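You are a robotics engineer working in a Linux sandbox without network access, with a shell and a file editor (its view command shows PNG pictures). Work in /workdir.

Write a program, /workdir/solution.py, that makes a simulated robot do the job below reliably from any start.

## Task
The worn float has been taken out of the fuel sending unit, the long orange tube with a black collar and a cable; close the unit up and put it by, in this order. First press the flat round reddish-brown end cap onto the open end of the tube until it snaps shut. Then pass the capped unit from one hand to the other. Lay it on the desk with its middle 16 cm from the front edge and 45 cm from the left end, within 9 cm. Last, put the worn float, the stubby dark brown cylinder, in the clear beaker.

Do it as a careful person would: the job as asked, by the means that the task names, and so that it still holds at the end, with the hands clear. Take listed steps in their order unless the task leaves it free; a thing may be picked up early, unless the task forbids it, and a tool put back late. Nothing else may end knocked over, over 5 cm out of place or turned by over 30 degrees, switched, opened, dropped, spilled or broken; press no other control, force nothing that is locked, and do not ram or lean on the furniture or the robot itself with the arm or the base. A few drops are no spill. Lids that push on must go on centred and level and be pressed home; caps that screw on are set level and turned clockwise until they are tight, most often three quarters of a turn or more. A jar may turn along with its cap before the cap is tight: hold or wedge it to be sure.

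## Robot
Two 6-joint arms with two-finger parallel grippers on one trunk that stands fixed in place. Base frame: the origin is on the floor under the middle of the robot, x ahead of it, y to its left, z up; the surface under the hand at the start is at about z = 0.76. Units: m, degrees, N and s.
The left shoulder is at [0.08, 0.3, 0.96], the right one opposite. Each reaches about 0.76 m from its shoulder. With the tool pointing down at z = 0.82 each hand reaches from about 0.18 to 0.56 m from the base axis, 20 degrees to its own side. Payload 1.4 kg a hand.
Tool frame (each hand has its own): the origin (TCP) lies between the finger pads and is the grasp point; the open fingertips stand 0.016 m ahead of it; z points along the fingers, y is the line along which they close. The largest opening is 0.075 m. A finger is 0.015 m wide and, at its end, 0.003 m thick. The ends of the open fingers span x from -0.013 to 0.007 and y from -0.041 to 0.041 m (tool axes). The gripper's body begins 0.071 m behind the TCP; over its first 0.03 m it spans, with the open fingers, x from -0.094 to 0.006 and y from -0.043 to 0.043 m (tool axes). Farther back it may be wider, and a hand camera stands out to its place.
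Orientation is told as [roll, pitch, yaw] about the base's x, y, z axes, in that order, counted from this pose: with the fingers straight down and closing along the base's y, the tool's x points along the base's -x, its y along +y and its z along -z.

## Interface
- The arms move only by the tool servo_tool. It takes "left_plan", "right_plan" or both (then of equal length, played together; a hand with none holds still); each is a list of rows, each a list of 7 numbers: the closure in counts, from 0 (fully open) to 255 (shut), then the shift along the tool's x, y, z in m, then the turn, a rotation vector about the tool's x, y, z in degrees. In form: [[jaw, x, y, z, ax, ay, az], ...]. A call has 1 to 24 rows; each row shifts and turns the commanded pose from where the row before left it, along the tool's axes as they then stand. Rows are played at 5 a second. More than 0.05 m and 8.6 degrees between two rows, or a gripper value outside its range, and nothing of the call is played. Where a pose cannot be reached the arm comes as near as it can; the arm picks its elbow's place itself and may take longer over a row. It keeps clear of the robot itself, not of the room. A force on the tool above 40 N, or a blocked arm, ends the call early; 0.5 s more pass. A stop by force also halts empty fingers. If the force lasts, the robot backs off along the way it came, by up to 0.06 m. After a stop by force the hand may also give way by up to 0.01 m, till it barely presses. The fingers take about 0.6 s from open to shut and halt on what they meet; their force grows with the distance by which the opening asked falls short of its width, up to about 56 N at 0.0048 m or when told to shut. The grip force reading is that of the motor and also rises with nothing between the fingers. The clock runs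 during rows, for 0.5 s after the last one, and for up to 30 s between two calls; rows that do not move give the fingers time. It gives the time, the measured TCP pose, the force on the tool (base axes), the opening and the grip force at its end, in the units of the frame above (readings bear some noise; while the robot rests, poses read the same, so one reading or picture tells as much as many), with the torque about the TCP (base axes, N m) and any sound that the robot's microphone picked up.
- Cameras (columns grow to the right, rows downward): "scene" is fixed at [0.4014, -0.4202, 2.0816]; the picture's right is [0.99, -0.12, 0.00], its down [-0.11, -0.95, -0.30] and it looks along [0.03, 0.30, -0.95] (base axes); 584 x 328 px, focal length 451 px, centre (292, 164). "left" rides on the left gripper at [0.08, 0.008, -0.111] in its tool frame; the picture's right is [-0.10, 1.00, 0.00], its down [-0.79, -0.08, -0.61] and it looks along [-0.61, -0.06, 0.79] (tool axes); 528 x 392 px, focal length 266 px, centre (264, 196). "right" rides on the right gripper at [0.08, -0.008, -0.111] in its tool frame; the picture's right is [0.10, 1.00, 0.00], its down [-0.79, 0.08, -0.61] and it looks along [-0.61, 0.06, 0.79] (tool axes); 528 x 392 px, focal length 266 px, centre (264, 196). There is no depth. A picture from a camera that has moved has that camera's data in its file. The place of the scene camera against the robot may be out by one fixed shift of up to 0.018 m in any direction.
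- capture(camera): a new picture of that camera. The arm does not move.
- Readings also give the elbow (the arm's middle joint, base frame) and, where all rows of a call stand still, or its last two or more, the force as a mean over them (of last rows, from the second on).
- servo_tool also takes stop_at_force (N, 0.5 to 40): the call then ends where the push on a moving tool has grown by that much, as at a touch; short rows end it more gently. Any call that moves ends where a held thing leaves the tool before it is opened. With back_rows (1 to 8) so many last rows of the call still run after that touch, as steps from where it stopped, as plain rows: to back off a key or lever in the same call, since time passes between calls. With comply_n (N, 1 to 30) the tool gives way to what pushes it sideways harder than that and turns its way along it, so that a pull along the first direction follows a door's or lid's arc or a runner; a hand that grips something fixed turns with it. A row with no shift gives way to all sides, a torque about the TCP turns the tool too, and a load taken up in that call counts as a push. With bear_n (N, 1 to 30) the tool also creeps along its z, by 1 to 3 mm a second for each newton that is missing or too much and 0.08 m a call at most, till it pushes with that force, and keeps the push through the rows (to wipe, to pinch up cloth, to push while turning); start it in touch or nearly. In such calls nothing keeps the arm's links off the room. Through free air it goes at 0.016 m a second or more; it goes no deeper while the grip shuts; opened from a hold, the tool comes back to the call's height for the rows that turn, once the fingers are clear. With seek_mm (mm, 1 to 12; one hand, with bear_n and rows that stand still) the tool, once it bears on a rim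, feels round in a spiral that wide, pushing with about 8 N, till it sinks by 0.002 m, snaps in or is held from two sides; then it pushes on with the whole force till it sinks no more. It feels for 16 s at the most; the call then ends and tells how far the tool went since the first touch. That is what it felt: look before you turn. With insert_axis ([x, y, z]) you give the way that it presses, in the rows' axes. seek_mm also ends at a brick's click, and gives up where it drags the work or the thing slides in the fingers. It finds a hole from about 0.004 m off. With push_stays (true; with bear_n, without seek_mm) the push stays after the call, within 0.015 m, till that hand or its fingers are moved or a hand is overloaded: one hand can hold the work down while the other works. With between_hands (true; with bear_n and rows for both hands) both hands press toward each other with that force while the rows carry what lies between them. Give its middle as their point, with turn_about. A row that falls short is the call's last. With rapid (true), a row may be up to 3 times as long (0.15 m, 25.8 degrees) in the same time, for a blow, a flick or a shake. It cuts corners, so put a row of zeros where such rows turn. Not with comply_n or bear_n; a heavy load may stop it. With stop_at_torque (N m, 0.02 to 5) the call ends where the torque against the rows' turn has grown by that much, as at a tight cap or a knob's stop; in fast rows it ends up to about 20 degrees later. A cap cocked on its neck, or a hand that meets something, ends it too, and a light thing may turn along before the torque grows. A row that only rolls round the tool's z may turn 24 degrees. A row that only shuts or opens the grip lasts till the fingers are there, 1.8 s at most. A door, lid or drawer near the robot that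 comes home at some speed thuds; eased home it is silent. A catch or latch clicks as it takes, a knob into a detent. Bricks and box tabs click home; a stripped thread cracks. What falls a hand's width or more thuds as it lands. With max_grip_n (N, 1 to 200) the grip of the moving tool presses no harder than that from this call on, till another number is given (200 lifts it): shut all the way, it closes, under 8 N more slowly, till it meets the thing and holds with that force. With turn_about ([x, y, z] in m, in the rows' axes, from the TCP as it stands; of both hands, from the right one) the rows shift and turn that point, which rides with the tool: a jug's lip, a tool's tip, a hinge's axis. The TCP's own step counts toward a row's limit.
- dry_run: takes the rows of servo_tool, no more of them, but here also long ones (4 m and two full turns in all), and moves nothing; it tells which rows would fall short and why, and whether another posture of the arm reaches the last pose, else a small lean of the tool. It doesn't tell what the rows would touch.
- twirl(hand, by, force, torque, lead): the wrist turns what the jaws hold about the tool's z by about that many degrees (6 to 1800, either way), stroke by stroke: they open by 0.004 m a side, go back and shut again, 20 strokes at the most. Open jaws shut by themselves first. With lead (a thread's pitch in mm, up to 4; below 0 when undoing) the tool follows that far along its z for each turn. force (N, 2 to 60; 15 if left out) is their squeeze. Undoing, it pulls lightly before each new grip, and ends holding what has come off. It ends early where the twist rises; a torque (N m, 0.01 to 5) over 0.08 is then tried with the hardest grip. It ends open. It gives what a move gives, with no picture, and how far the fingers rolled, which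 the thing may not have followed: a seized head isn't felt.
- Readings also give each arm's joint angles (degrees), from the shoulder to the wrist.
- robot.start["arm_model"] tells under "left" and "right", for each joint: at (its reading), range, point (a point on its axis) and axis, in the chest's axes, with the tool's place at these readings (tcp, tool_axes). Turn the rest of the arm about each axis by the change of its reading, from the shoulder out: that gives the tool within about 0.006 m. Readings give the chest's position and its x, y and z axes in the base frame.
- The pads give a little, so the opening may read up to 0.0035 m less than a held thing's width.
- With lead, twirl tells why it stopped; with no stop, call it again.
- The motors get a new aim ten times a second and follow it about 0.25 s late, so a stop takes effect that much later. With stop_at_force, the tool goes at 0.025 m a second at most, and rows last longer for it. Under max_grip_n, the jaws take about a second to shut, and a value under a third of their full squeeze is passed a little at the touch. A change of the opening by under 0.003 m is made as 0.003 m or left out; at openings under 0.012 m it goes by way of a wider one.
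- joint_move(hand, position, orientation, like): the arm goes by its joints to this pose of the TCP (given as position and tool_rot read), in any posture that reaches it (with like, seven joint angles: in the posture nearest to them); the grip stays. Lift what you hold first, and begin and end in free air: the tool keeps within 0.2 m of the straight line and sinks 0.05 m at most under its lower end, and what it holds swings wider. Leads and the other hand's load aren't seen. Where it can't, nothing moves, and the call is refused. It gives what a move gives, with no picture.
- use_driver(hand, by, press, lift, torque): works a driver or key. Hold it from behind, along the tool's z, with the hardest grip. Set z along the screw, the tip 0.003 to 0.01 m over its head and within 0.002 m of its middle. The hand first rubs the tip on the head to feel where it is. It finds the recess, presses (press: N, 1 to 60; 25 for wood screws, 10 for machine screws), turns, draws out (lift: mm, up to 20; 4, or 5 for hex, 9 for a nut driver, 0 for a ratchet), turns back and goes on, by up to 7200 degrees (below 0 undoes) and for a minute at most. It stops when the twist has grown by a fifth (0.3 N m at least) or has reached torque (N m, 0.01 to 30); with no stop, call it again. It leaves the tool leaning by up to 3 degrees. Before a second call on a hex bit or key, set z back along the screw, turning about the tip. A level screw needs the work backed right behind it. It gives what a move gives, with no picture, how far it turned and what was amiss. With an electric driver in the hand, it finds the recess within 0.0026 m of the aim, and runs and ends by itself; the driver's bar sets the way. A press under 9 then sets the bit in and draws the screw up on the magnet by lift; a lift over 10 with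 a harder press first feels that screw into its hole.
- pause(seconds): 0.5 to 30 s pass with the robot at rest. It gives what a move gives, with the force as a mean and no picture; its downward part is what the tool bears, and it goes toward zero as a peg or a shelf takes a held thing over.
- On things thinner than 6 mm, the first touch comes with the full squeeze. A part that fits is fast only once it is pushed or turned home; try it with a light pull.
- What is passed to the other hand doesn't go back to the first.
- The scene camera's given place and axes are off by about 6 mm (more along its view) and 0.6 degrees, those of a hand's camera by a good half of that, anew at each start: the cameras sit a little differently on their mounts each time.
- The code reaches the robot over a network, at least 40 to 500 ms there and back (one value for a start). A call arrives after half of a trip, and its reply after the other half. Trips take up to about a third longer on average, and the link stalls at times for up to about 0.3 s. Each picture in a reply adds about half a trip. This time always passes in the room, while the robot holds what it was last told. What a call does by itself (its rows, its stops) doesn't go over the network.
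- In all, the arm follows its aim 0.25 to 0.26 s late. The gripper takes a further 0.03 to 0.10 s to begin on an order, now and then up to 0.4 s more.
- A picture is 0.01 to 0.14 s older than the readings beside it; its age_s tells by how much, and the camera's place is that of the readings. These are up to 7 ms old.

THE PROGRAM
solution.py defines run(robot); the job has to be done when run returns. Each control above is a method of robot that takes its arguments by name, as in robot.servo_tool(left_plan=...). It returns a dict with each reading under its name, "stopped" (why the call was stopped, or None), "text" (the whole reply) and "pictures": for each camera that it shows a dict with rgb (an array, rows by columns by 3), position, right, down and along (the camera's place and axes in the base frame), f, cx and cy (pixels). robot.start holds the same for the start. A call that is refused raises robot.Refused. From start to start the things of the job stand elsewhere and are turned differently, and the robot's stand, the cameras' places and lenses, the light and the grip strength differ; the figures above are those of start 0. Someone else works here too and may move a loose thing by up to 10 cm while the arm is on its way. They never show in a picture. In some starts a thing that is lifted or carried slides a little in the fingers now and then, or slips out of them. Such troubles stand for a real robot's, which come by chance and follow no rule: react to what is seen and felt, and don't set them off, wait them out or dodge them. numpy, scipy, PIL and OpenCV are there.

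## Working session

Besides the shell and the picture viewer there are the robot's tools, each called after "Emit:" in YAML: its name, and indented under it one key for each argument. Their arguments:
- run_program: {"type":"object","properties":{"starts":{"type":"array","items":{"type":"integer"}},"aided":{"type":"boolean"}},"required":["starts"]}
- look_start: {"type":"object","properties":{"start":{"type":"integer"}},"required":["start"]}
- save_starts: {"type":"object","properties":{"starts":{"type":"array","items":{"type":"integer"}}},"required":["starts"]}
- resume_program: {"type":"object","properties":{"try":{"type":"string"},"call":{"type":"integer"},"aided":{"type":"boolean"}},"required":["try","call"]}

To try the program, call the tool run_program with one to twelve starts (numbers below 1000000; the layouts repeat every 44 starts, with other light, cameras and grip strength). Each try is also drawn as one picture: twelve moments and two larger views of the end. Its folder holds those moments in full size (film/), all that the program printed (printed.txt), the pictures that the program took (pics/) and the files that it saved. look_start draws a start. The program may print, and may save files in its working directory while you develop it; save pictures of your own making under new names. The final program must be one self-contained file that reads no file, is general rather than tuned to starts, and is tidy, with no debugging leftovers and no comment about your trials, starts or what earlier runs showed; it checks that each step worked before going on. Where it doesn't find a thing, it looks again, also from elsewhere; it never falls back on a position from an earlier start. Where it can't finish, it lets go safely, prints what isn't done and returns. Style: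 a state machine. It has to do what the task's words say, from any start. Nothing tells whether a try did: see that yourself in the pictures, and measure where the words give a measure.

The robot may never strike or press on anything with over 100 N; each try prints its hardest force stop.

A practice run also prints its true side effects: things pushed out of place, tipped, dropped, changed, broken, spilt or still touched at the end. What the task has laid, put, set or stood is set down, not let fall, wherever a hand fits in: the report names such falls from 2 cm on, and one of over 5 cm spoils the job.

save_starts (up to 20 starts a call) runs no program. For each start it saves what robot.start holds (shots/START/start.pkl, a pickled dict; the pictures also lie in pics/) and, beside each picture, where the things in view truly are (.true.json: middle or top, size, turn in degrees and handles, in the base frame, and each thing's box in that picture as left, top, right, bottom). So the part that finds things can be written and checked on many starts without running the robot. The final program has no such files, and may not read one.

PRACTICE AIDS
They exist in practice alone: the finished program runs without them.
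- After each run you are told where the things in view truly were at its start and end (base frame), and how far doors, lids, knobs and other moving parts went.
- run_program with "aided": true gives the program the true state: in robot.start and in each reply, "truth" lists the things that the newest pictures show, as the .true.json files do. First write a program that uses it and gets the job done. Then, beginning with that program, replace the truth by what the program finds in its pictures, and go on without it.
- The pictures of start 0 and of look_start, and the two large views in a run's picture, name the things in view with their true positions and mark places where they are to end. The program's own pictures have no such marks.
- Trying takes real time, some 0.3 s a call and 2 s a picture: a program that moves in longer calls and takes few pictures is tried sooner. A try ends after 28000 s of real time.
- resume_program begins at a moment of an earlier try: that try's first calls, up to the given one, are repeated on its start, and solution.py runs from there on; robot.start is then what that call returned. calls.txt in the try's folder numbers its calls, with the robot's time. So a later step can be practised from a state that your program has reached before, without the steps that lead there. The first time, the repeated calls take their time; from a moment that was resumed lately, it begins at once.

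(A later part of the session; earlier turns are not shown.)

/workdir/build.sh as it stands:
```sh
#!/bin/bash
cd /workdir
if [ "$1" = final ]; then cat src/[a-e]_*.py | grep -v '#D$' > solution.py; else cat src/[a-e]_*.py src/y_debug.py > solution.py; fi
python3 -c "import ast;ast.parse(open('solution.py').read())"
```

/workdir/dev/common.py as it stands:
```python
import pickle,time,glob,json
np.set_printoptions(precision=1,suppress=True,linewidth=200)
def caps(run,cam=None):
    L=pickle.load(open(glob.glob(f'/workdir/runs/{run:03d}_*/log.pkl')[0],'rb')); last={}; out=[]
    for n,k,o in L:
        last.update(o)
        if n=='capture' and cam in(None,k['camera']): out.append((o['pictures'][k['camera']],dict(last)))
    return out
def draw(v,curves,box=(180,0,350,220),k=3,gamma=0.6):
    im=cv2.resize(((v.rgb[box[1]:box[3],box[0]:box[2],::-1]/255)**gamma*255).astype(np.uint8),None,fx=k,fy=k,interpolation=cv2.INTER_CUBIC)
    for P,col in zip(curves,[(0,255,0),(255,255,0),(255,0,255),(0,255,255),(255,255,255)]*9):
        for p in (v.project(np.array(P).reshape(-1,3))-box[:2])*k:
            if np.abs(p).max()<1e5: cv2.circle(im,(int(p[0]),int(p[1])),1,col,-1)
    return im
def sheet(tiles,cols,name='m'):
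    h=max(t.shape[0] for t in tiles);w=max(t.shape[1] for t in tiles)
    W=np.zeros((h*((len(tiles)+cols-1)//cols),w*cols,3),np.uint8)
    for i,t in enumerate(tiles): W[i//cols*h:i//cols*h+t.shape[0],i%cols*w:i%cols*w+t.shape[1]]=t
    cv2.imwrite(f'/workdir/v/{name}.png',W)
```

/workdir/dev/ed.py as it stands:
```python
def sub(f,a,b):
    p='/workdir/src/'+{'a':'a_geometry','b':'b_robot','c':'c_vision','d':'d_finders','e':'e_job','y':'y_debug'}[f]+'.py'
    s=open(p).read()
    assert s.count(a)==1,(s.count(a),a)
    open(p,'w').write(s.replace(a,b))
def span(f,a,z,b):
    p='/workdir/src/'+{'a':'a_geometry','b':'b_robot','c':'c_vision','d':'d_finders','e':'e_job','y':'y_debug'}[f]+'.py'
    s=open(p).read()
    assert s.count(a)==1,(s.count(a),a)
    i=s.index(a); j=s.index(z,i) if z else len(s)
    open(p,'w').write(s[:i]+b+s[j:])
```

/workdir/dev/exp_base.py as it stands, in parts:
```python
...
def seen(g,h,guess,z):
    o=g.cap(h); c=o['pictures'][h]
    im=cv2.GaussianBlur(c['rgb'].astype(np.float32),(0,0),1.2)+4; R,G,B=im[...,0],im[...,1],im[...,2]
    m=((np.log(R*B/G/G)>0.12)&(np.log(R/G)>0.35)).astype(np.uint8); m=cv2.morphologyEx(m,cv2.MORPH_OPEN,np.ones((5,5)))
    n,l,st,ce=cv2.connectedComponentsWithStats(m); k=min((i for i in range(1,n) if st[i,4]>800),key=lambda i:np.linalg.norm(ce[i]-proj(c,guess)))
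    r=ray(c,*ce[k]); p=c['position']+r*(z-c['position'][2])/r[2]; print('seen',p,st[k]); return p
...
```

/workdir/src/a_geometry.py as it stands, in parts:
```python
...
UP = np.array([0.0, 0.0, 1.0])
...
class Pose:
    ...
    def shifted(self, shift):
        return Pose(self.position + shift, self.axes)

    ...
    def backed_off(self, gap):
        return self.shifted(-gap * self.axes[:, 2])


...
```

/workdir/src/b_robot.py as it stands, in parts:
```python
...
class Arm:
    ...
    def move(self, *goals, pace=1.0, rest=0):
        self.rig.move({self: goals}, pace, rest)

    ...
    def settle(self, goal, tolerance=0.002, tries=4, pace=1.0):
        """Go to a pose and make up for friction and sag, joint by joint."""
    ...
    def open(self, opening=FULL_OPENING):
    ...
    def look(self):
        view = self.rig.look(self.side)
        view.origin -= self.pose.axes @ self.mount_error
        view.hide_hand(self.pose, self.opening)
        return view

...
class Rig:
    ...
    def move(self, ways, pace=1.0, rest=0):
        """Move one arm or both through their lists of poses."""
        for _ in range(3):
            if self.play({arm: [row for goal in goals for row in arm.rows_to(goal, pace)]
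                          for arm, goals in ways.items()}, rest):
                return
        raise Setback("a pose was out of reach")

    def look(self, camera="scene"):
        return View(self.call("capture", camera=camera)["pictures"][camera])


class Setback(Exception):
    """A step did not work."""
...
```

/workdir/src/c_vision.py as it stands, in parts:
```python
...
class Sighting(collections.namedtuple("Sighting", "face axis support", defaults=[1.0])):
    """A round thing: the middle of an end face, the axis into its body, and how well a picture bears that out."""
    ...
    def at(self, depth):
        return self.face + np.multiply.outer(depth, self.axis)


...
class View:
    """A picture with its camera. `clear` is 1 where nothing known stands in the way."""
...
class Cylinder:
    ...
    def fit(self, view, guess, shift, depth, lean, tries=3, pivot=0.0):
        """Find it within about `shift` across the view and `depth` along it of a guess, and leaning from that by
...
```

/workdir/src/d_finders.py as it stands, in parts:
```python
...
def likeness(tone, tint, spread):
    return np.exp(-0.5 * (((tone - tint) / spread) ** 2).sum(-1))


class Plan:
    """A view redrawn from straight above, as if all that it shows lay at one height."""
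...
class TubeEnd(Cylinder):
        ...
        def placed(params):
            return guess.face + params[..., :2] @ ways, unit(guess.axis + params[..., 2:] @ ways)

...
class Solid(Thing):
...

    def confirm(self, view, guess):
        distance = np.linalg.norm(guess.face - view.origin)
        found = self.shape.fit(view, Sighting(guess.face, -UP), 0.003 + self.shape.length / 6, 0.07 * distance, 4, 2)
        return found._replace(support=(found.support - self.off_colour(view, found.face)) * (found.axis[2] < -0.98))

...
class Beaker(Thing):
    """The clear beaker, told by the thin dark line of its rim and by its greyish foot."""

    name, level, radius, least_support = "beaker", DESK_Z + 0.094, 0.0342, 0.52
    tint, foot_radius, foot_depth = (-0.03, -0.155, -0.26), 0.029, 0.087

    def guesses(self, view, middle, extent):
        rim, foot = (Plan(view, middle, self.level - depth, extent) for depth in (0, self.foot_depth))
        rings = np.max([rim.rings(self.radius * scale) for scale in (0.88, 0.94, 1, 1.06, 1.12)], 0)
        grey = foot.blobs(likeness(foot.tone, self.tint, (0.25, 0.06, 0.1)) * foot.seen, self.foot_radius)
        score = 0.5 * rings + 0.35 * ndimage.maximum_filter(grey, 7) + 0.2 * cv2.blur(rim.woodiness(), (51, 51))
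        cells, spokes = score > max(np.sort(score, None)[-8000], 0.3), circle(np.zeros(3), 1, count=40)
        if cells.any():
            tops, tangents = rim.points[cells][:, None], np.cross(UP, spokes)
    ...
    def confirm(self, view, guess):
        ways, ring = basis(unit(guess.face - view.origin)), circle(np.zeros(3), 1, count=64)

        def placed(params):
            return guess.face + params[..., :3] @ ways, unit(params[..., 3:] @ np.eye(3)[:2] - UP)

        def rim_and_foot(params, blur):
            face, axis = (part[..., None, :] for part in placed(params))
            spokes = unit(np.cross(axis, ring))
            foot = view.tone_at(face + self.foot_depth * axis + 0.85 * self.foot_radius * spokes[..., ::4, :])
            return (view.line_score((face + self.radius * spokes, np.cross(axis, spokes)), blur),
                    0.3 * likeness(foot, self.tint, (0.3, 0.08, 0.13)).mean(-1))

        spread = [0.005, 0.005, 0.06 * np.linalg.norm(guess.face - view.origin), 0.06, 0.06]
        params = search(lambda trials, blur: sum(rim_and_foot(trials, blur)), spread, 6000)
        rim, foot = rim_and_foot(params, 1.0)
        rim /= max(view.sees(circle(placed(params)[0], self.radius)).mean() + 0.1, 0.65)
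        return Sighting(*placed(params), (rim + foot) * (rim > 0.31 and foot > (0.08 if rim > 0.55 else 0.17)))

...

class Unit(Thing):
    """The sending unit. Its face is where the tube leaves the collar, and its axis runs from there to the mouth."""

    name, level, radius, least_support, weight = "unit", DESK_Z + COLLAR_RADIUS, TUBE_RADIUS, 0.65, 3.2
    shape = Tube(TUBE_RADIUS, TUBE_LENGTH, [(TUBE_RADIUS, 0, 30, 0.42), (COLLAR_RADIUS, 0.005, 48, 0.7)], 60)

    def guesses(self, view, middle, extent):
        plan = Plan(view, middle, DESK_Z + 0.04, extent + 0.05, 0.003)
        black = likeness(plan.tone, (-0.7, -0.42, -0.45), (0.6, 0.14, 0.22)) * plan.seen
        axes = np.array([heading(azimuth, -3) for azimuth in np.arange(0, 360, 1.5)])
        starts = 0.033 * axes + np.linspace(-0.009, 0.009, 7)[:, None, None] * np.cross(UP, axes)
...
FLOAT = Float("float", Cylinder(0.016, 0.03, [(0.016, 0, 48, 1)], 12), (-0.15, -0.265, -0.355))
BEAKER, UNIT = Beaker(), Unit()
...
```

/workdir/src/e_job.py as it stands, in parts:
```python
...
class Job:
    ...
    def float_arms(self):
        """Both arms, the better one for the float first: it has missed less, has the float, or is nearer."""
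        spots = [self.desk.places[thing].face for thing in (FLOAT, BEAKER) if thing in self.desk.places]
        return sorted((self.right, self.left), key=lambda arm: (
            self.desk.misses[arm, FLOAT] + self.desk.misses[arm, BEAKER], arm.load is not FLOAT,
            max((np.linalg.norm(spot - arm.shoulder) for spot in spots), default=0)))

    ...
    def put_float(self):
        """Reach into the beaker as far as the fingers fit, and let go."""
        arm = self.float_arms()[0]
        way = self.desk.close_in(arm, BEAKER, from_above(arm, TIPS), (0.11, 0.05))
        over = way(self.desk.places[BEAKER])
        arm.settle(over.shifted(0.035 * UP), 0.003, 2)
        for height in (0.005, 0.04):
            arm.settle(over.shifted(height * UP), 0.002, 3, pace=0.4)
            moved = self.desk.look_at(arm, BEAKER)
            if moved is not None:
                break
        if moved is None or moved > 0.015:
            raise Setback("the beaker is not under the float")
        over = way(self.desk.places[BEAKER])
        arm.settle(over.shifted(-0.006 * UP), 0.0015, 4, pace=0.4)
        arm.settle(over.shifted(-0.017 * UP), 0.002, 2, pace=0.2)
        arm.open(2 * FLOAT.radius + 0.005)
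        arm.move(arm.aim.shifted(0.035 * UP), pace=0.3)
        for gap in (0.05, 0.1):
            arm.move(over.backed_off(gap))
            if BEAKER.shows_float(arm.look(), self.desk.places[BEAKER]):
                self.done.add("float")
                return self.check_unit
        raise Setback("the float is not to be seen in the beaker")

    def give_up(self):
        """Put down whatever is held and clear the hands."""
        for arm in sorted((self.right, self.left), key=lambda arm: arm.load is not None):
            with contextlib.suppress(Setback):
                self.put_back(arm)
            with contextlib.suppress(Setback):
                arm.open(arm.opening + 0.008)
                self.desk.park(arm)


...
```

Emit:
run_program:
  starts: [241,242,243,244,245,246,247,248,249,250,251,252]

```text
start 241: the program ran to its end; ended at 96 s after 70 calls; force stops 0; side effects: none; picture: runs/053_start241/film.png
truly, at the start (base frame, m): fuel sending unit middle [0.258, 0.427, 0.794], turned -128.0 degrees; desk front top [0.575, 0.03, 0.76], turned -50.0 degrees; old sender float middle [0.47, 0.257, 0.775], turned 138.0 degrees; lab beaker middle [0.434, 0.085, 0.807], turned 71.0 degrees; sender connector middle [0.209, 0.331, 0.767], turned 108.0 degrees; sender cable middle [0.357, 0.403, 0.782]; sender end cap middle [0.413, 0.22, 0.765], turned -50.0 degrees; test probe middle [0.53, 0.335, 0.768], turned 148.0 degrees; test probe middle [0.555, 0.345, 0.768], turned 144.0 degrees; keyboard middle [0.483, 0.215, 0.669], turned -49.0 degrees; black lead plug middle [0.577, 0.428, 0.797], turned -30.0 degrees; red lead plug middle [0.612, 0.416, 0.797], turned -30.0 degrees; multimeter dial middle [0.616, 0.465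, 0.801], turned to 0.0 degrees (shut 0.0, open 135.0); keyboard tray middle [0.565, 0.179, 0.648], slid to 0.0 (shut 0.0, open 0.28); test lead middle [0.609, 0.478, 0.764]; multimeter middle [0.623, 0.478, 0.78], turned -30.0 degrees
truly, at the end (base frame, m): fuel sending unit middle [0.258, 0.427, 0.794], turned 146.0 degrees; desk front top [0.575, 0.03, 0.76], turned -50.0 degrees; old sender float middle [0.47, 0.257, 0.775], turned 138.0 degrees; lab beaker middle [0.434, 0.085, 0.807], turned 71.0 degrees; sender cable middle [0.355, 0.407, 0.786]; sender connector middle [0.209, 0.331, 0.768], turned 109.0 degrees; test probe middle [0.53, 0.335, 0.768], turned 148.0 degrees; sender end cap middle [0.414, 0.222, 0.765], turned -50.0 degrees; test probe middle [0.555, 0.345, 0.768], turned 144.0 degrees; multimeter dial middle [0.616, 0.465, 0.801], turned to 0.0 degrees (shut 0.0, open 135.0); red lead plug middle [0.612, 0.416, 0.797], turned -30.0 degrees; test lead middle [0.609, 0.478, 0.764]; multimeter middle [0.623, 0.478, 0.78], turned -30.0 degrees; test lead middle [0.626, 0.489, 0.766]
truly, parts that move: multimeter dial turns from 0 (shut) to 135 (open) degrees: 0 at the start, 0 to 0 on the way, 0 at the end; keyboard tray slides from 0 (shut) to 280 (open) mm: 0 at the start, 0 to 0 on the way, 0 at the end; caliper slider slides from 0 (shut) to 150 (open) mm: 0 at the start, 0 to 0 on the way, 0 at the end; tester switch turns from -10 (shut) to 10 (open) degrees: -10 at the start, -10 to -10 on the way, -10 at the end
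take_unit: the unit is stuck fast and would have to be forced
Not done: press the cap onto the tube
Not done: pass the unit to the other hand
Not done: lay the unit at its place
Not done: put the float in the beaker

start 242: the program ran to its end; ended at 205 s after 133 calls; force stops 0; side effects: float old on the floor; beaker broken; picture: runs/053_start242/film.png
truly, at the start (base frame, m): fuel sending unit middle [0.47, 0.234, 0.794], turned -160.0 degrees; desk front top [0.446, -0.272, 0.76], turned -91.0 degrees; old sender float middle [0.389, -0.039, 0.775], turned -28.0 degrees; lab beaker middle [0.5, -0.115, 0.807], turned 161.0 degrees; sender connector middle [0.372, 0.196, 0.767], turned 66.0 degrees; connector latch middle [0.354, 0.187, 0.767], turned to -0.0 degrees (shut 0.0, open 14.0); sender cable middle [0.529, 0.15, 0.782]; fuse holder cap middle [0.689, -0.249, 0.821], turned -91.0 degrees; sender end cap middle [0.451, -0.022, 0.765], turned -91.0 degrees; tester switch middle [0.69, -0.208, 0.814], turned to -10.0 degrees (shut -10.0, open 10.0); fuse dish middle [0.705, -0.342, 0.77], turned -91.0 degrees; smoked five amp fuse middle [0.705, -0.365, 0.767], turned -91.0 degrees; fuel gauge tester middle [0.718, -0.198, 0.795], turned -91.0 degrees; test probe middle [0.615, -0.014, 0.768], turned 107.0 degrees; test probe middle [0.641, -0.023, 0.768], turned 102.0 degrees; tester battery middle [0.762, -0.153, 0.796], turned -91.0 degrees
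truly, at the end (base frame, m): fuel sending unit middle [0.463, 0.094, 0.794], turned 158.0 degrees; lab beaker middle [7.958, -7.628, -59.953], turned 82.0 degrees; sender end cap middle [0.272, 0.142, 0.779], turned -102.0 degrees
truly, parts that move: connector latch turns from 0 (shut) to 14 (open) degrees: -0 at the start, -0 to -0 on the way, -0 at the end; tester switch turns from -10 (shut) to 10 (open) degrees: -10 at the start, -10 to -10 on the way, -10 at the end; multimeter dial turns from 0 (shut) to 135 (open) degrees: 0 at the start, 0 to 0 on the way, 0 at the end; caliper slider slides from 0 (shut) to 150 (open) mm: 0 at the start, 0 to 0 on the way, 0 at the end; fuel gauge needle turns from 0 (shut) to 100 (open) degrees: -0 at the start, -0 to -0 on the way, -0 at the end

start 243: the program ran to its end; ended at 246 s after 140 calls; force stops 0; side effects: none; picture: runs/053_start243/film.png
truly, at the start (base frame, m): fuel sending unit middle [0.443, 0.268, 0.794], turned -153.0 degrees; desk front top [0.487, -0.237, 0.76], turned -84.0 degrees; old sender float middle [0.37, -0.095, 0.775], turned 134.0 degrees; lab beaker middle [0.525, -0.201, 0.807], turned -115.0 degrees; sender connector middle [0.351, 0.217, 0.767], turned 73.0 degrees; connector latch middle [0.335, 0.206, 0.767], turned to -0.0 degrees (shut 0.0, open 14.0); sender cable middle [0.513, 0.192, 0.782]; sender end cap middle [0.459, 0.011, 0.765], turned -84.0 degrees; test probe middle [0.62, 0.041, 0.768], turned 114.0 degrees; fuse holder cap middle [0.724, -0.182, 0.821], turned -84.0 degrees; tester switch middle [0.719, -0.142, 0.814], turned to -10.0 degrees (shut -10.0, open 10.0); test probe middle [0.646, 0.036, 0.768], turned 110.0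 degrees; five amp fuse middle [0.752, -0.271, 0.767], turned -79.0 degrees; one amp fuse middle [0.75, -0.248, 0.767], turned -89.0 degrees; fuse dish middle [0.752, -0.273, 0.77], turned -84.0 degrees; one amp fuse middle [0.755, -0.259, 0.767], turned -84.0 degrees
truly, at the end (base frame, m): fuel sending unit middle [0.492, 0.117, 0.795], turned 128.0 degrees; desk front top [0.487, -0.237, 0.76], turned -84.0 degrees; old sender float middle [0.537, -0.208, 0.779], turned 115.0 degrees; lab beaker middle [0.525, -0.202, 0.807], turned -115.0 degrees
truly, parts that move: connector latch turns from 0 (shut) to 14 (open) degrees: -0 at the start, -0 to -0 on the way, -0 at the end; tester switch turns from -10 (shut) to 10 (open) degrees: -10 at the start, -10 to -10 on the way, -10 at the end; multimeter dial turns from 0 (shut) to 135 (open) degrees: 0 at the start, 0 to 0 on the way, 0 at the end; fuel gauge needle turns from 0 (shut) to 100 (open) degrees: -0 at the start, -0 to -0 on the way, -0 at the end; caliper slider slides from 0 (shut) to 150 (open) mm: 0 at the start, 0 to 0 on the way, 0 at the end; caliper lock screw turns from 0 (shut) to 180 (open) degrees: 0 at the start, 0 to 0 on the way, 0 at the end; keyboard tray slides from 0 (shut) to 280 (open) mm: 0 at the start, 0 to 0 on the way, 0 at the end

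start 244: the program ran to its end; ended at 253 s after 191 calls; force stops 0; side effects: none; picture: runs/053_start244/film.png
truly, at the start (base frame, m): fuel sending unit middle [0.428, 0.252, 0.794], turned -153.0 degrees; desk front top [0.473, -0.253, 0.76], turned -83.0 degrees; old sender float middle [0.346, -0.107, 0.775], turned -62.0 degrees; lab beaker middle [0.533, -0.252, 0.807], turned 42.0 degrees; sender connector middle [0.335, 0.201, 0.767], turned 73.0 degrees; connector latch middle [0.32, 0.19, 0.767], turned to -0.0 degrees (shut 0.0, open 14.0); sender cable middle [0.498, 0.177, 0.782]; sender end cap middle [0.444, -0.005, 0.765], turned -83.0 degrees; fuse holder cap middle [0.71, -0.197, 0.821], turned -83.0 degrees; test probe middle [0.605, 0.026, 0.768], turned 114.0 degrees; one amp fuse middle [0.736, -0.262, 0.767], turned -88.0 degrees; fuse dish middle [0.739, -0.288, 0.77], turned -83.0 degrees; fuel gauge tester middle [0.732, -0.142, 0.795], turned -83.0 degrees; test probe middle [0.632, 0.02, 0.768], turned 110.0 degrees; black lead plug middle [0.696, 0.077, 0.797], turned -63.0 degrees; red lead plug middle [0.718, 0.047, 0.797], turned -63.0 degrees
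truly, at the end (base frame, m): fuel sending unit middle [0.479, 0.068, 0.795], turned 131.0 degrees; desk front top [0.473, -0.253, 0.76], turned -83.0 degrees; lab beaker middle [0.533, -0.252, 0.807], turned 43.0 degrees
truly, parts that move: connector latch turns from 0 (shut) to 14 (open) degrees: -0 at the start, -0 to -0 on the way, -0 at the end; keyboard tray slides from 0 (shut) to 280 (open) mm: 0 at the start, 0 to 0 on the way, 0 at the end; multimeter dial turns from 0 (shut) to 135 (open) degrees: 0 at the start, 0 to 0 on the way, 0 at the end; tester switch turns from -10 (shut) to 10 (open) degrees: -10 at the start, -10 to -10 on the way, -10 at the end; caliper slider slides from 0 (shut) to 150 (open) mm: 0 at the start, 0 to 0 on the way, 0 at the end; caliper lock screw turns from 0 (shut) to 180 (open) degrees: 0 at the start, 0 to 0 on the way, 0 at the end; fuel gauge needle turns from 0 (shut) to 100 (open) degrees: -0 at the start, -0 to -0 on the way, -0 at the end; monitor power key slides from 0 (shut) to 1 (open) mm: -0 at the start, -0 to -0 on the way, -0 at the end
survey: the desk's front left corner is not to be seen

start 245: the program ran to its end; ended at 175 s after 136 calls; force stops 0; side effects: none; picture: runs/053_start245/film.png
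truly, at the start (base frame, m): fuel sending unit middle [0.489, 0.204, 0.794], turned -159.0 degrees; old sender float middle [0.498, -0.197, 0.775], turned 103.0 degrees; lab beaker middle [0.434, -0.274, 0.807], turned -161.0 degrees; sender connector middle [0.391, 0.164, 0.767], turned 67.0 degrees; connector latch middle [0.374, 0.155, 0.767], turned to -0.0 degrees (shut 0.0, open 14.0); sender cable middle [0.55, 0.122, 0.782]; sender end cap middle [0.476, -0.053, 0.765], turned -90.0 degrees; fuse holder cap middle [0.72, -0.273, 0.821], turned -90.0 degrees; tester switch middle [0.719, -0.233, 0.814], turned to -10.0 degrees (shut -10.0, open 10.0); fuel gauge tester middle [0.748, -0.221, 0.795], turned -90.0 degrees; fuse dish middle [0.738, -0.366, 0.77], turned -90.0 degrees; smoked five amp fuse middle [0.738, -0.389, 0.767], turned -90.0 degrees; test probe middle [0.64, -0.04, 0.768], turned 108.0 degrees; test probe middle [0.666, -0.048, 0.768], turned 104.0 degrees; tester battery middle [0.79, -0.176, 0.796], turned -90.0 degrees
truly, at the end (base frame, m): fuel sending unit middle [0.488, 0.079, 0.792], turned 102.0 degrees; old sender float middle [0.426, -0.277, 0.779], turned 93.0 degrees; lab beaker middle [0.433, -0.276, 0.807], turned -159.0 degrees
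truly, parts that move: connector latch turns from 0 (shut) to 14 (open) degrees: -0 at the start, -0 to -0 on the way, -0 at the end; tester switch turns from -10 (shut) to 10 (open) degrees: -10 at the start, -10 to -10 on the way, -10 at the end; multimeter dial turns from 0 (shut) to 135 (open) degrees: 0 at the start, 0 to 0 on the way, 0 at the end

start 246: the program ran to its end; ended at 170 s after 140 calls; force stops 0; side effects: none; picture: runs/053_start246/film.png
truly, at the start (base frame, m): fuel sending unit middle [0.465, 0.251, 0.794], turned -158.0 degrees; desk front top [0.46, -0.256, 0.76], turned -89.0 degrees; old sender float middle [0.356, -0.153, 0.775], turned 84.0 degrees; lab beaker middle [0.568, -0.224, 0.807], turned -114.0 degrees; sender connector middle [0.368, 0.21, 0.767], turned 68.0 degrees; connector latch middle [0.351, 0.2, 0.767], turned to -0.0 degrees (shut 0.0, open 14.0); sender cable middle [0.527, 0.169, 0.782]; fuse holder cap middle [0.702, -0.224, 0.821], turned -89.0 degrees; sender end cap middle [0.456, -0.006, 0.765], turned -89.0 degrees; tester switch middle [0.701, -0.183, 0.814], turned to -10.0 degrees (shut -10.0, open 10.0); fuse dish middle [0.721, -0.316, 0.77], turned -89.0 degrees; fuel gauge tester middle [0.729, -0.171, 0.795], turned -89.0 degrees; test probe middle [0.619, 0.009, 0.768], turned 109.0 degrees; test probe middle [0.645, 0.001, 0.768], turned 105.0 degrees; black lead plug middle [0.715, 0.051, 0.797], turned -69.0 degrees; tester battery middle [0.771, -0.125, 0.796], turned -89.0 degrees
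truly, at the end (base frame, m): fuel sending unit middle [0.48, 0.09, 0.794], turned -165.0 degrees; desk front top [0.46, -0.256, 0.76], turned -89.0 degrees; old sender float middle [0.562, -0.237, 0.779], turned 73.0 degrees; lab beaker middle [0.569, -0.225, 0.807], turned -116.0 degrees
truly, parts that move: connector latch turns from 0 (shut) to 14 (open) degrees: -0 at the start, -0 to -0 on the way, -0 at the end; tester switch turns from -10 (shut) to 10 (open) degrees: -10 at the start, -10 to -10 on the way, -10 at the end; multimeter dial turns from 0 (shut) to 135 (open) degrees: 0 at the start, 0 to 0 on the way, 0 at the end; fuel gauge needle turns from 0 (shut) to 100 (open) degrees: -0 at the start, -0 to -0 on the way, -0 at the end; monitor power key slides from 0 (shut) to 1 (open) mm: -0 at the start, -0 to -0 on the way, -0 at the end; caliper slider slides from 0 (shut) to 150 (open) mm: 0 at the start, 0 to 0 on the way, 0 at the end; keyboard tray slides from 0 (shut) to 280 (open) mm: 0 at the start, 0 to 0 on the way, 0 at the end

start 247: the program ran to its end; ended at 186 s after 138 calls; force stops 0; side effects: none; picture: runs/053_start247/film.png
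truly, at the start (base frame, m): fuel sending unit middle [0.43, 0.28, 0.794], turned -153.0 degrees; desk front top [0.468, -0.226, 0.76], turned -84.0 degrees; old sender float middle [0.357, 0.009, 0.775], turned 143.0 degrees; lab beaker middle [0.417, -0.157, 0.807], turned -69.0 degrees; sender connector middle [0.337, 0.23, 0.767], turned 73.0 degrees; connector latch middle [0.321, 0.219, 0.767], turned to -0.0 degrees (shut 0.0, open 14.0); sender cable middle [0.499, 0.203, 0.782]; sender end cap middle [0.443, 0.023, 0.765], turned -84.0 degrees; test probe middle [0.604, 0.051, 0.768], turned 114.0 degrees; fuse holder cap middle [0.706, -0.173, 0.821], turned -84.0 degrees; tester switch middle [0.702, -0.133, 0.814], turned to -10.0 degrees (shut -10.0, open 10.0); five amp fuse middle [0.733, -0.263, 0.767], turned -79.0 degrees; fuse dish middle [0.733, -0.264, 0.77], turned -84.0 degrees; test probe middle [0.631, 0.045, 0.768], turned 109.0 degrees; one amp fuse middle [0.731, -0.239, 0.767], turned -89.0 degrees; one amp fuse middle [0.736, -0.251, 0.767], turned -84.0 degrees
truly, at the end (base frame, m): fuel sending unit middle [0.453, 0.109, 0.794], turned -178.0 degrees; desk front top [0.468, -0.226, 0.76], turned -84.0 degrees; old sender float middle [0.428, -0.168, 0.779], turned 61.0 degrees; lab beaker middle [0.417, -0.157, 0.807], turned -68.0 degrees
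truly, parts that move: connector latch turns from 0 (shut) to 14 (open) degrees: -0 at the start, -0 to -0 on the way, -0 at the end; tester switch turns from -10 (shut) to 10 (open) degrees: -10 at the start, -10 to -10 on the way, -10 at the end; fuel gauge needle turns from 0 (shut) to 100 (open) degrees: -0 at the start, -0 to -0 on the way, -0 at the end; monitor power key slides from 0 (shut) to 1 (open) mm: -0 at the start, -0 to -0 on the way, -0 at the end; multimeter dial turns from 0 (shut) to 135 (open) degrees: 0 at the start, 0 to 0 on the way, 0 at the end

start 248: the program ran to its end; ended at 170 s after 129 calls; force stops 0; side effects: none; picture: runs/053_start248/film.png
truly, at the start (base frame, m): fuel sending unit middle [0.437, 0.202, 0.794], turned -158.0 degrees; desk front top [0.43, -0.305, 0.76], turned -89.0 degrees; old sender float middle [0.385, -0.172, 0.775], turned 113.0 degrees; lab beaker middle [0.438, -0.246, 0.807], turned -8.0 degrees; sender connector middle [0.34, 0.161, 0.767], turned 68.0 degrees; connector latch middle [0.323, 0.151, 0.767], turned to -0.0 degrees (shut 0.0, open 14.0); sender cable middle [0.499, 0.12, 0.782]; sender end cap middle [0.427, -0.055, 0.765], turned -89.0 degrees; fuse holder cap middle [0.672, -0.274, 0.821], turned -89.0 degrees; tester switch middle [0.671, -0.233, 0.814], turned to -10.0 degrees (shut -10.0, open 10.0); fuel gauge tester middle [0.7, -0.222, 0.795], turned -89.0 degrees; fuse dish middle [0.691, -0.367, 0.77], turned -89.0 degrees; test probe middle [0.59, -0.041, 0.768], turned 109.0 degrees; test probe middle [0.616, -0.049, 0.768], turned 104.0 degrees; tester battery middle [0.741, -0.176, 0.796], turned -89.0 degrees; red lead plug middle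 [0.705, -0.031, 0.797], turned -69.0 degrees
truly, at the end (base frame, m): fuel sending unit middle [0.476, 0.04, 0.795], turned 144.0 degrees; desk front top [0.43, -0.305, 0.76], turned -89.0 degrees; old sender float middle [0.437, -0.256, 0.779], turned 180.0 degrees; lab beaker middle [0.436, -0.247, 0.807], turned -10.0 degrees
truly, parts that move: connector latch turns from 0 (shut) to 14 (open) degrees: -0 at the start, -0 to -0 on the way, -0 at the end; tester switch turns from -10 (shut) to 10 (open) degrees: -10 at the start, -10 to -10 on the way, -10 at the end; multimeter dial turns from 0 (shut) to 135 (open) degrees: 0 at the start, 0 to 0 on the way, 0 at the end; fuel gauge needle turns from 0 (shut) to 100 (open) degrees: -0 at the start, -0 to -0 on the way, -0 at the end; caliper slider slides from 0 (shut) to 150 (open) mm: 0 at the start, 0 to 0 on the way, 0 at the end

start 249: the program ran to its end; ended at 217 s after 134 calls; force stops 0; side effects: float old on the floor; beaker broken; picture: runs/053_start249/film.png
truly, at the start (base frame, m): fuel sending unit middle [0.471, 0.135, 0.794], turned -164.0 degrees; desk front top [0.419, -0.369, 0.76], turned -94.0 degrees; old sender float middle [0.355, -0.21, 0.775], turned 58.0 degrees; lab beaker middle [0.521, -0.382, 0.807], turned -171.0 degrees; sender end cap middle [0.438, -0.12, 0.765], turned -94.0 degrees; sender connector middle [0.37, 0.103, 0.767], turned 62.0 degrees; connector latch middle [0.353, 0.095, 0.767], turned to -0.0 degrees (shut 0.0, open 14.0); tester switch middle [0.665, -0.319, 0.814], turned to -10.0 degrees (shut -10.0, open 10.0); fuse holder cap middle [0.662, -0.359, 0.821], turned -94.0 degrees; sender cable middle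 [0.525, 0.048, 0.782]; test probe middle [0.602, -0.12, 0.768], turned 103.0 degrees; fuel gauge tester middle [0.694, -0.31, 0.795], turned -94.0 degrees; test probe middle [0.627, -0.131, 0.768], turned 99.0 degrees; fuse dish middle [0.673, -0.454, 0.77], turned -94.0 degrees; smoked five amp fuse middle [0.671, -0.476, 0.767], turned -94.0 degrees; tester battery middle [0.74, -0.268, 0.796], turned -94.0 degrees
truly, at the end (base frame, m): fuel sending unit middle [0.491, -0.018, 0.795], turned 113.0 degrees; desk front top [0.419, -0.369, 0.76], turned -94.0 degrees; lab beaker middle [7.499, -8.132, -59.952], turned 143.0 degrees
truly, parts that move: connector latch turns from 0 (shut) to 14 (open) degrees: -0 at the start, -0 to -0 on the way, -0 at the end; tester switch turns from -10 (shut) to 10 (open) degrees: -10 at the start, -10 to -10 on the way, -10 at the end; multimeter dial turns from 0 (shut) to 135 (open) degrees: 0 at the start, 0 to 0 on the way, 0 at the end; keyboard tray slides from 0 (shut) to 280 (open) mm: 0 at the start, 0 to 0 on the way, 0 at the end; monitor power key slides from 0 (shut) to 1 (open) mm: -0 at the start, -0 to -0 on the way, -0 at the end

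start 250: the program ran to its end; ended at 267 s after 152 calls; force stops 0; side effects: none; picture: runs/053_start250/film.png
truly, at the start (base frame, m): fuel sending unit middle [0.49, 0.201, 0.794], turned -158.0 degrees; desk front top [0.49, -0.306, 0.76], turned -88.0 degrees; old sender float middle [0.383, -0.149, 0.775], turned -153.0 degrees; lab beaker middle [0.5, -0.186, 0.807], turned -121.0 degrees; sender connector middle [0.394, 0.158, 0.767], turned 68.0 degrees; connector latch middle [0.377, 0.149, 0.767], turned to -0.0 degrees (shut 0.0, open 14.0); sender cable middle [0.553, 0.12, 0.782]; sender end cap middle [0.484, -0.056, 0.765], turned -88.0 degrees; fuse holder cap middle [0.732, -0.272, 0.821], turned -88.0 degrees; tester switch middle [0.731, -0.231, 0.814], turned to -10.0 degrees (shut -10.0, open 10.0); fuel gauge tester middle [0.759, -0.219, 0.795], turned -88.0 degrees; fuse dish middle [0.752, -0.364, 0.77], turned -88.0 degrees; test probe middle [0.647, -0.04, 0.768], turned 109.0 degrees; test probe middle [0.673, -0.048, 0.768], turned 105.0 degrees; tester battery middle [0.8, -0.173, 0.796], turned -88.0 degrees
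truly, at the end (base frame, m): fuel sending unit middle [0.529, 0.027, 0.795], turned 130.0 degrees; desk front top [0.49, -0.306, 0.76], turned -88.0 degrees; old sender float middle [0.493, -0.178, 0.779], turned -144.0 degrees; lab beaker middle [0.5, -0.187, 0.807], turned -118.0 degrees
truly, parts that move: connector latch turns from 0 (shut) to 14 (open) degrees: -0 at the start, -0 to -0 on the way, -0 at the end; tester switch turns from -10 (shut) to 10 (open) degrees: -10 at the start, -10 to -10 on the way, -10 at the end; multimeter dial turns from 0 (shut) to 135 (open) degrees: 0 at the start, 0 to 0 on the way, 0 at the end; keyboard tray slides from 0 (shut) to 280 (open) mm: 0 at the start, 0 to 0 on the way, 0 at the end

start 251: the program ran to its end; ended at 210 s after 137 calls; force stops 0; side effects: none; picture: runs/053_start251/film.png
truly, at the start (base frame, m): fuel sending unit middle [0.51, 0.195, 0.794], turned -164.0 degrees; desk front top [0.457, -0.309, 0.76], turned -94.0 degrees; old sender float middle [0.517, -0.143, 0.775], turned -119.0 degrees; lab beaker middle [0.549, -0.29, 0.807], turned 52.0 degrees; sender connector middle [0.41, 0.163, 0.767], turned 62.0 degrees; connector latch middle [0.392, 0.155, 0.767], turned to -0.0 degrees (shut 0.0, open 14.0); sender cable middle [0.564, 0.107, 0.782]; sender end cap middle [0.477, -0.06, 0.765], turned -94.0 degrees; fuse holder cap middle [0.701, -0.3, 0.821], turned -94.0 degrees; tester switch middle [0.704, -0.26, 0.814], turned to -10.0 degrees (shut -10.0, open 10.0); fuel gauge tester middle [0.733, -0.251, 0.795], turned -94.0 degrees; fuse dish middle [0.712, -0.394, 0.77], turned -94.0 degrees; test probe middle [0.641, -0.061, 0.768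], turned 103.0 degrees; test probe middle [0.666, -0.072, 0.768], turned 99.0 degrees; tester battery middle [0.779, -0.209, 0.796], turned -94.0 degrees; red lead plug middle [0.756, -0.062, 0.797], turned -74.0 degrees
truly, at the end (base frame, m): fuel sending unit middle [0.494, 0.048, 0.794], turned -174.0 degrees; desk front top [0.457, -0.309, 0.76], turned -94.0 degrees; old sender float middle [0.539, -0.287, 0.779], turned -136.0 degrees; lab beaker middle [0.549, -0.289, 0.807], turned 53.0 degrees
truly, parts that move: connector latch turns from 0 (shut) to 14 (open) degrees: -0 at the start, -0 to -0 on the way, -0 at the end; tester switch turns from -10 (shut) to 10 (open) degrees: -10 at the start, -10 to -10 on the way, -10 at the end; multimeter dial turns from 0 (shut) to 135 (open) degrees: 0 at the start, 0 to 0 on the way, 0 at the end; fuel gauge needle turns from 0 (shut) to 100 (open) degrees: -0 at the start, -0 to -0 on the way, -0 at the end

start 252: the program ran to its end; ended at 221 s after 136 calls; force stops 0; side effects: none; picture: runs/053_start252/film.png
truly, at the start (base frame, m): fuel sending unit middle [0.419, 0.253, 0.794], turned -159.0 degrees; desk front top [0.409, -0.254, 0.76], turned -89.0 degrees; old sender float middle [0.352, -0.071, 0.775], turned 155.0 degrees; lab beaker middle [0.481, -0.167, 0.807], turned -49.0 degrees; sender connector middle [0.321, 0.212, 0.767], turned 67.0 degrees; connector latch middle [0.304, 0.203, 0.767], turned to -0.0 degrees (shut 0.0, open 14.0); sender cable middle [0.48, 0.171, 0.782]; fuse holder cap middle [0.651, -0.224, 0.821], turned -89.0 degrees; tester switch middle [0.651, -0.183, 0.814], turned to -10.0 degrees (shut -10.0, open 10.0);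 one amp fuse middle [0.67, -0.291, 0.767], turned -94.0 degrees; five amp fuse middle [0.67, -0.315, 0.767], turned -84.0 degrees; fuse dish middle [0.67, -0.317, 0.77], turned -89.0 degrees; smoked five amp fuse middle [0.67, -0.339, 0.767], turned -89.0 degrees; one amp fuse middle [0.674, -0.303, 0.767], turned -89.0 degrees; fuel gauge tester middle [0.679, -0.172, 0.795], turned -89.0 degrees; sender end cap middle [0.407, -0.004, 0.765], turned -89.0 degrees
truly, at the end (base frame, m): fuel sending unit middle [0.442, 0.092, 0.795], turned -154.0 degrees; desk front top [0.409, -0.254, 0.76], turned -89.0 degrees; old sender float middle [0.489, -0.166, 0.779], turned 126.0 degrees; lab beaker middle [0.48, -0.167, 0.807], turned -49.0 degrees
truly, parts that move: connector latch turns from 0 (shut) to 14 (open) degrees: -0 at the start, -0 to -0 on the way, -0 at the end; tester switch turns from -10 (shut) to 10 (open) degrees: -10 at the start, -10 to -10 on the way, -10 at the end; fuel gauge needle turns from 0 (shut) to 100 (open) degrees: -0 at the start, -0 to -0 on the way, -0 at the end; multimeter dial turns from 0 (shut) to 135 (open) degrees: 0 at the start, 0 to 0 on the way, 0 at the end; caliper slider slides from 0 (shut) to 150 (open) mm: 0 at the start, 0 to 0 on the way, 0 at the end
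```

```bash
cd /workdir && for s in 242 249; do tail -24 runs/053_start$s/calls.txt | tr '\n' ';'; echo; ls runs/053_start$s/pics/*.png | tail -7 | xargs -n1 basename | tr '\n' ' '; ls runs/053_start$s/film | tr '\n' ' '; cat runs/053_start$s/printed.txt; echo; done; python3 - <<'E'
import cv2,glob,numpy as np
rows=[]
for s in(242,249):
    P=sorted(glob.glob(f'/workdir/runs/053_start{s}/pics/*.png'))[-4:]
    T=[cv2.resize(cv2.imread(p)[0:220,130:400],None,fx=1.3,fy=1.3) for p in P[:3]]
    sc=cv2.imread(P[3]); T.append(cv2.resize(sc,(int(584*T[0].shape[0]/328),T[0].shape[0])))
    rows.append(np.hstack(T))
cv2.imwrite('/workdir/v/m.png',np.vstack(rows))
E
```

```text
110 176.0 s servo_tool;111 177.9 s servo_tool;112 179.3 s servo_tool;113 180.7 s servo_tool;114 181.0 s capture;115 183.7 s servo_tool;116 184.1 s capture;117 185.7 s servo_tool;118 186.0 s capture;119 187.2 s servo_tool;120 188.2 s servo_tool;121 189.6 s servo_tool;122 189.8 s capture;123 191.2 s servo_tool;124 192.2 s servo_tool;125 193.1 s servo_tool;126 194.1 s servo_tool;127 195.4 s servo_tool;128 196.9 s servo_tool;129 198.4 s servo_tool;130 199.7 s servo_tool;131 199.9 s capture;132 204.0 s servo_tool;133 204.3 s capture;
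131_right.png 138_right.png 140_right.png 143_right.png 147_right.png 157_right.png 159_scene.png 00_0s.png 01_14s.png 02_31s.png 03_43s.png 04_60s.png 05_79s.png 06_92s.png 07_112s.png 08_136s.png 09_157s.png 10_186s.png 11_205s.png 
111 187.0 s servo_tool;112 188.1 s servo_tool;113 189.1 s servo_tool;114 190.9 s servo_tool;115 192.4 s servo_tool;116 193.8 s servo_tool;117 194.1 s capture;118 197.8 s servo_tool;119 198.1 s capture;120 199.7 s servo_tool;121 200.0 s capture;122 201.3 s servo_tool;123 202.4 s servo_tool;124 204.0 s servo_tool;125 205.1 s servo_tool;126 205.4 s capture;127 206.9 s servo_tool;128 208.2 s servo_tool;129 209.7 s servo_tool;130 211.3 s servo_tool;131 212.6 s servo_tool;132 212.9 s capture;133 216.1 s servo_tool;134 216.4 s capture;
135_right.png 143_right.png 145_right.png 148_right.png 153_right.png 160_right.png 162_scene.png 00_0s.png 01_7s.png 02_27s.png 03_40s.png 04_59s.png 05_81s.png 06_105s.png 07_123s.png 08_149s.png 09_168s.png 10_198s.png 11_217s.png 
```

View /workdir/v/m.png

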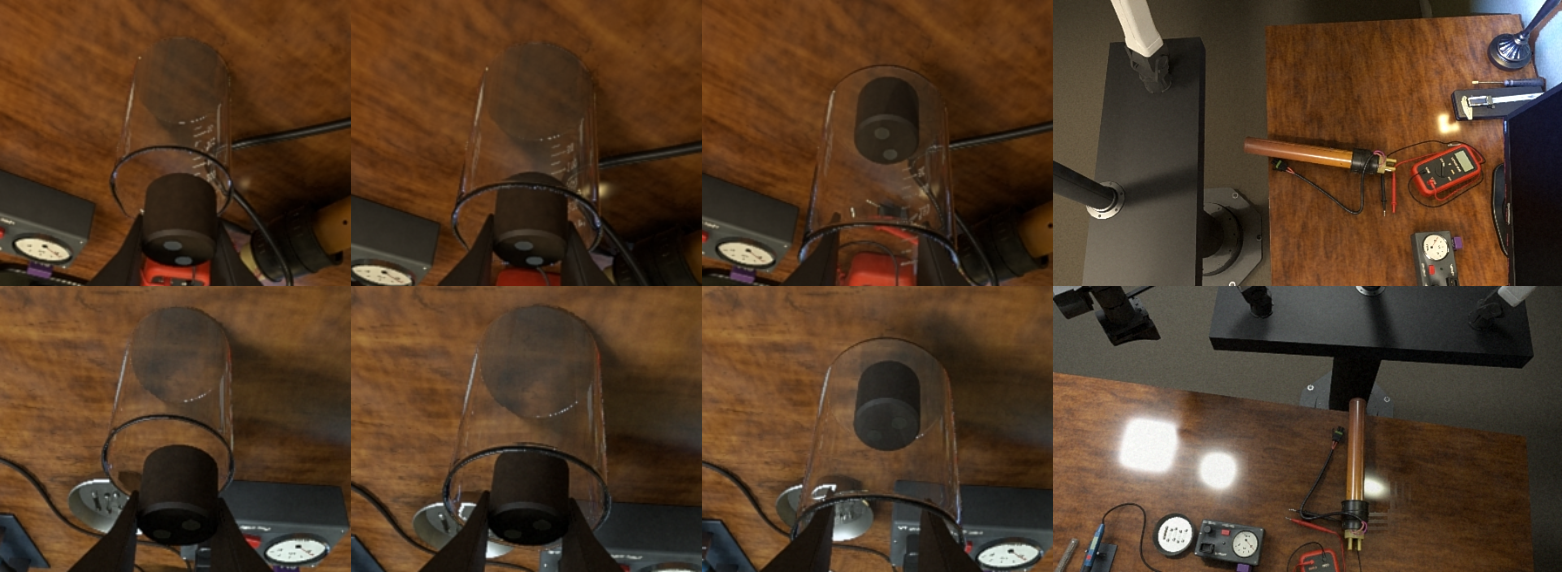

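```bash
cd /workdir && cat > /tmp/e.py <<'E'
exec(open('/workdir/dev/ed.py').read())
sub('d','''    def confirm(self, view, guess):
        ways, ring = basis''','''    def fit(self, view, guess):
        """Gives its sighting, supported by the rim alone, and how well the foot shows."""
        ways, ring = basis''')
span('d','''        return Sighting(*placed(params), (rim + foot) * (rim > 0.31''','''

class Unit(Thing):''','''        return Sighting(*placed(params), rim), foot

    def confirm(self, view, guess):
        (face, axis, rim), foot = self.fit(view, guess)
        return Sighting(face, axis, (rim + foot) * (rim > self.least_rim and foot > (0.08 if rim > 0.55 else 0.17)))

    def shows_float(self, view, seen):
        """Whether it still stands where it was seen, with a dark grey patch as large as the float over its foot."""
        found, _ = self.fit(view, seen)
        middle = seen.at(self.foot_depth - FLOAT.radius)
        plan = Plan(view, middle, middle[2], self.foot_radius)
        grey = cv2.blur(likeness(plan.tone, (-0.25, -0.33, -0.4), (0.4, 0.07, 0.13)) * plan.seen, (11, 11))
        inside = np.linalg.norm(plan.points - middle, axis=-1) < 0.022
        return found.support > self.least_rim and grey[inside].max() > 0.5
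''')
sub('d','''    tint, foot_radius, foot_depth = (-0.03, -0.155, -0.26), 0.029, 0.087
''','''    tint, foot_radius, foot_depth, least_rim = (-0.03, -0.155, -0.26), 0.029, 0.087, 0.31
''')
sub('e','''        """Reach into the beaker as far as the fingers fit, and let go."""
''','''        """Lower the float into the beaker until the fingertips are inside its rim."""
''')
span('e','''        arm.settle(over.shifted(-0.006 * UP), 0.0015, 4, pace=0.4)''','''    def give_up(self):''','''        arm.settle(over.shifted(0.002 * UP), 0.002, 3, pace=0.4)
        arm.settle(over.shifted(-0.009 * UP), 0.002, 2, pace=0.2)
        return self.release_float

    def release_float(self):
        """Let it go, then narrow the fingers before drawing back: spread, they may wedge in the beaker and lift it."""
        arm = self.float_arms()[0]
        for slack in (0.005, 0.009):
            arm.open(2 * FLOAT.radius + slack)
            arm.open(FLOAT.radius)
            if arm.opening < 1.5 * FLOAT.radius:
                break
        arm.move(arm.aim.shifted(0.03 * UP), pace=0.3)
        for step in (0.03, 0.05):
            arm.move(arm.aim.backed_off(step))
            if BEAKER.shows_float(arm.look(), self.desk.places[BEAKER]):
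                self.done.add("float")
                return self.check_unit
        raise Setback("the float is not to be seen in the beaker")

''')
E
python3 /tmp/e.py; ./build.sh; python3 dev/lint.py; cat dev/cf.py; grep capture runs/053_start244/calls.txt | head -16 | tr '\n' ';'; python3 - <<'E'
import cv2,glob,numpy as np
P=sorted(glob.glob(f'/workdir/runs/053_start244/pics/*.png'))[5:17]
print([p.split('/')[-1] for p in P])
T=[cv2.resize(cv2.imread(p),(350,260)) for p in P]
cv2.imwrite('/workdir/v/m.png',np.vstack([np.hstack(T[i:i+4]) for i in(0,4,8)]))
E
```

```text
undefined set()
unknown attrs []
unused defs ['truth']
unused globals ['RIG']
exec(open('/workdir/dev/lib.py').read())
import sys,re
def stat(v,b):
    foot=b.at(0.072)
    pl=Plan(v,foot,foot[2],0.03)
    lk=likeness(pl.tone,(-0.25,-0.33,-0.4),(0.4,0.07,0.13))*pl.seen
    m=cv2.blur(lk.astype(np.float32),(11,11))
    m=m*(np.linalg.norm(pl.points-foot,axis=-1)<0.022)
    i=np.unravel_index(m.argmax(),m.shape)
    return round(float(m.max()),2),cv2.blur(pl.tone,(9,9))[i].round(2)
for d in sorted(glob.glob('/workdir/runs/02[467]_start*')):
    r=d.split('/')[-1]
    try: V=[v for v in cviews(r) if v.tag=='put_float']
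    except Exception as e: continue
    if len(V)<3 or V[-1].cam!='scene': continue
    N=[l for l in open(d+'/notes.txt') if 'close beaker <' in l]
    def S(l):
        m=re.search(r'<\[(.*?)\] \[(.*?)\]',l); return Sighting(np.array(m[1].split(),float)/1e3,np.array(m[2].split(),float))
    b=S(N[-1]); 
    print(r,'before',*stat(V[-6],b),*stat(V[-5],b),'after',*stat(V[-2],b))
1 0.1 s capture;2 0.3 s capture;5 4.4 s capture;7 6.6 s capture;9 8.7 s capture;11 10.7 s capture;13 12.7 s capture;15 14.0 s capture;17 16.1 s capture;19 18.1 s capture;21 20.0 s capture;28 30.4 s capture;29 30.6 s capture;32 32.9 s capture;34 35.1 s capture;36 37.1 s capture;['005_scene.png', '007_left.png', '009_left.png', '012_left.png', '014_left.png', '016_left.png', '019_left.png', '021_left.png', '023_left.png', '032_left.png', '033_right.png', '036_scene.png']
```

View /workdir/v/m.png

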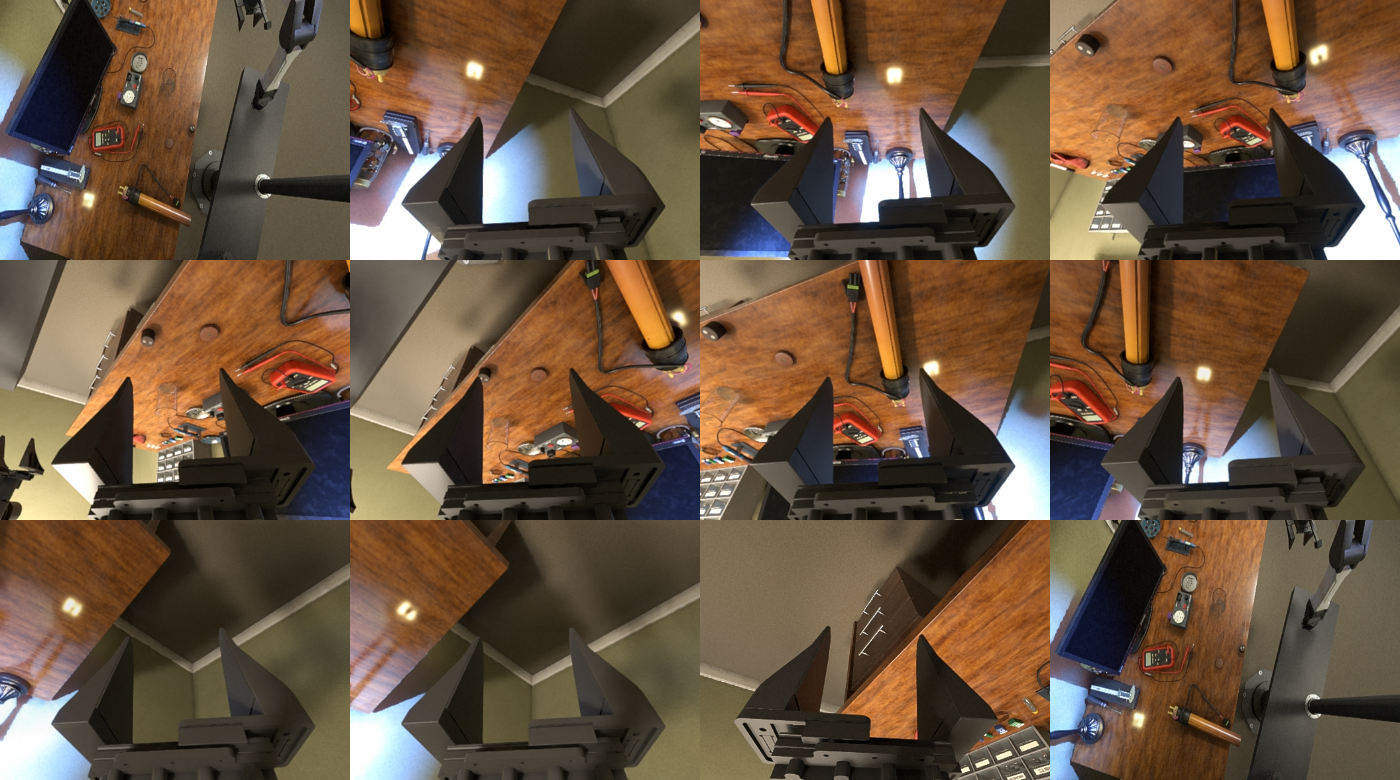

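```bash
cd /workdir && cat runs/053_start244/pics/007_left.json | head -c 900; echo; cat runs/053_start244/pics/005_scene.json | head -c 600; echo; cat >> dev/lib.py <<'E'
def pic(run,name):
    base=f'/workdir/runs/{run}/pics/{name}'; j=json.load(open(base+'.json'))
    j['rgb']=cv2.imread(base+'.png')[...,::-1]; v=View(j)
    return v
E
```

```text
{"position": [0.2499, 0.4188, 1.1046], "right": [-0.4146, 0.9097, 0.0224], "down": [0.5664, 0.2388, 0.7888], "along": [0.7122, 0.3398, -0.6143], "f": 265.6, "cx": 264.0, "cy": 196.0, "age_s": 0.034}
{"position": [0.3633, 0.1372, 1.7696], "right": [-0.9397, -0.3421, 0.0], "down": [-0.3342, 0.9181, -0.2129], "along": [0.0728, -0.2001, -0.9771], "f": 310.6, "cx": 292.0, "cy": 164.0, "age_s": 0.025}
```

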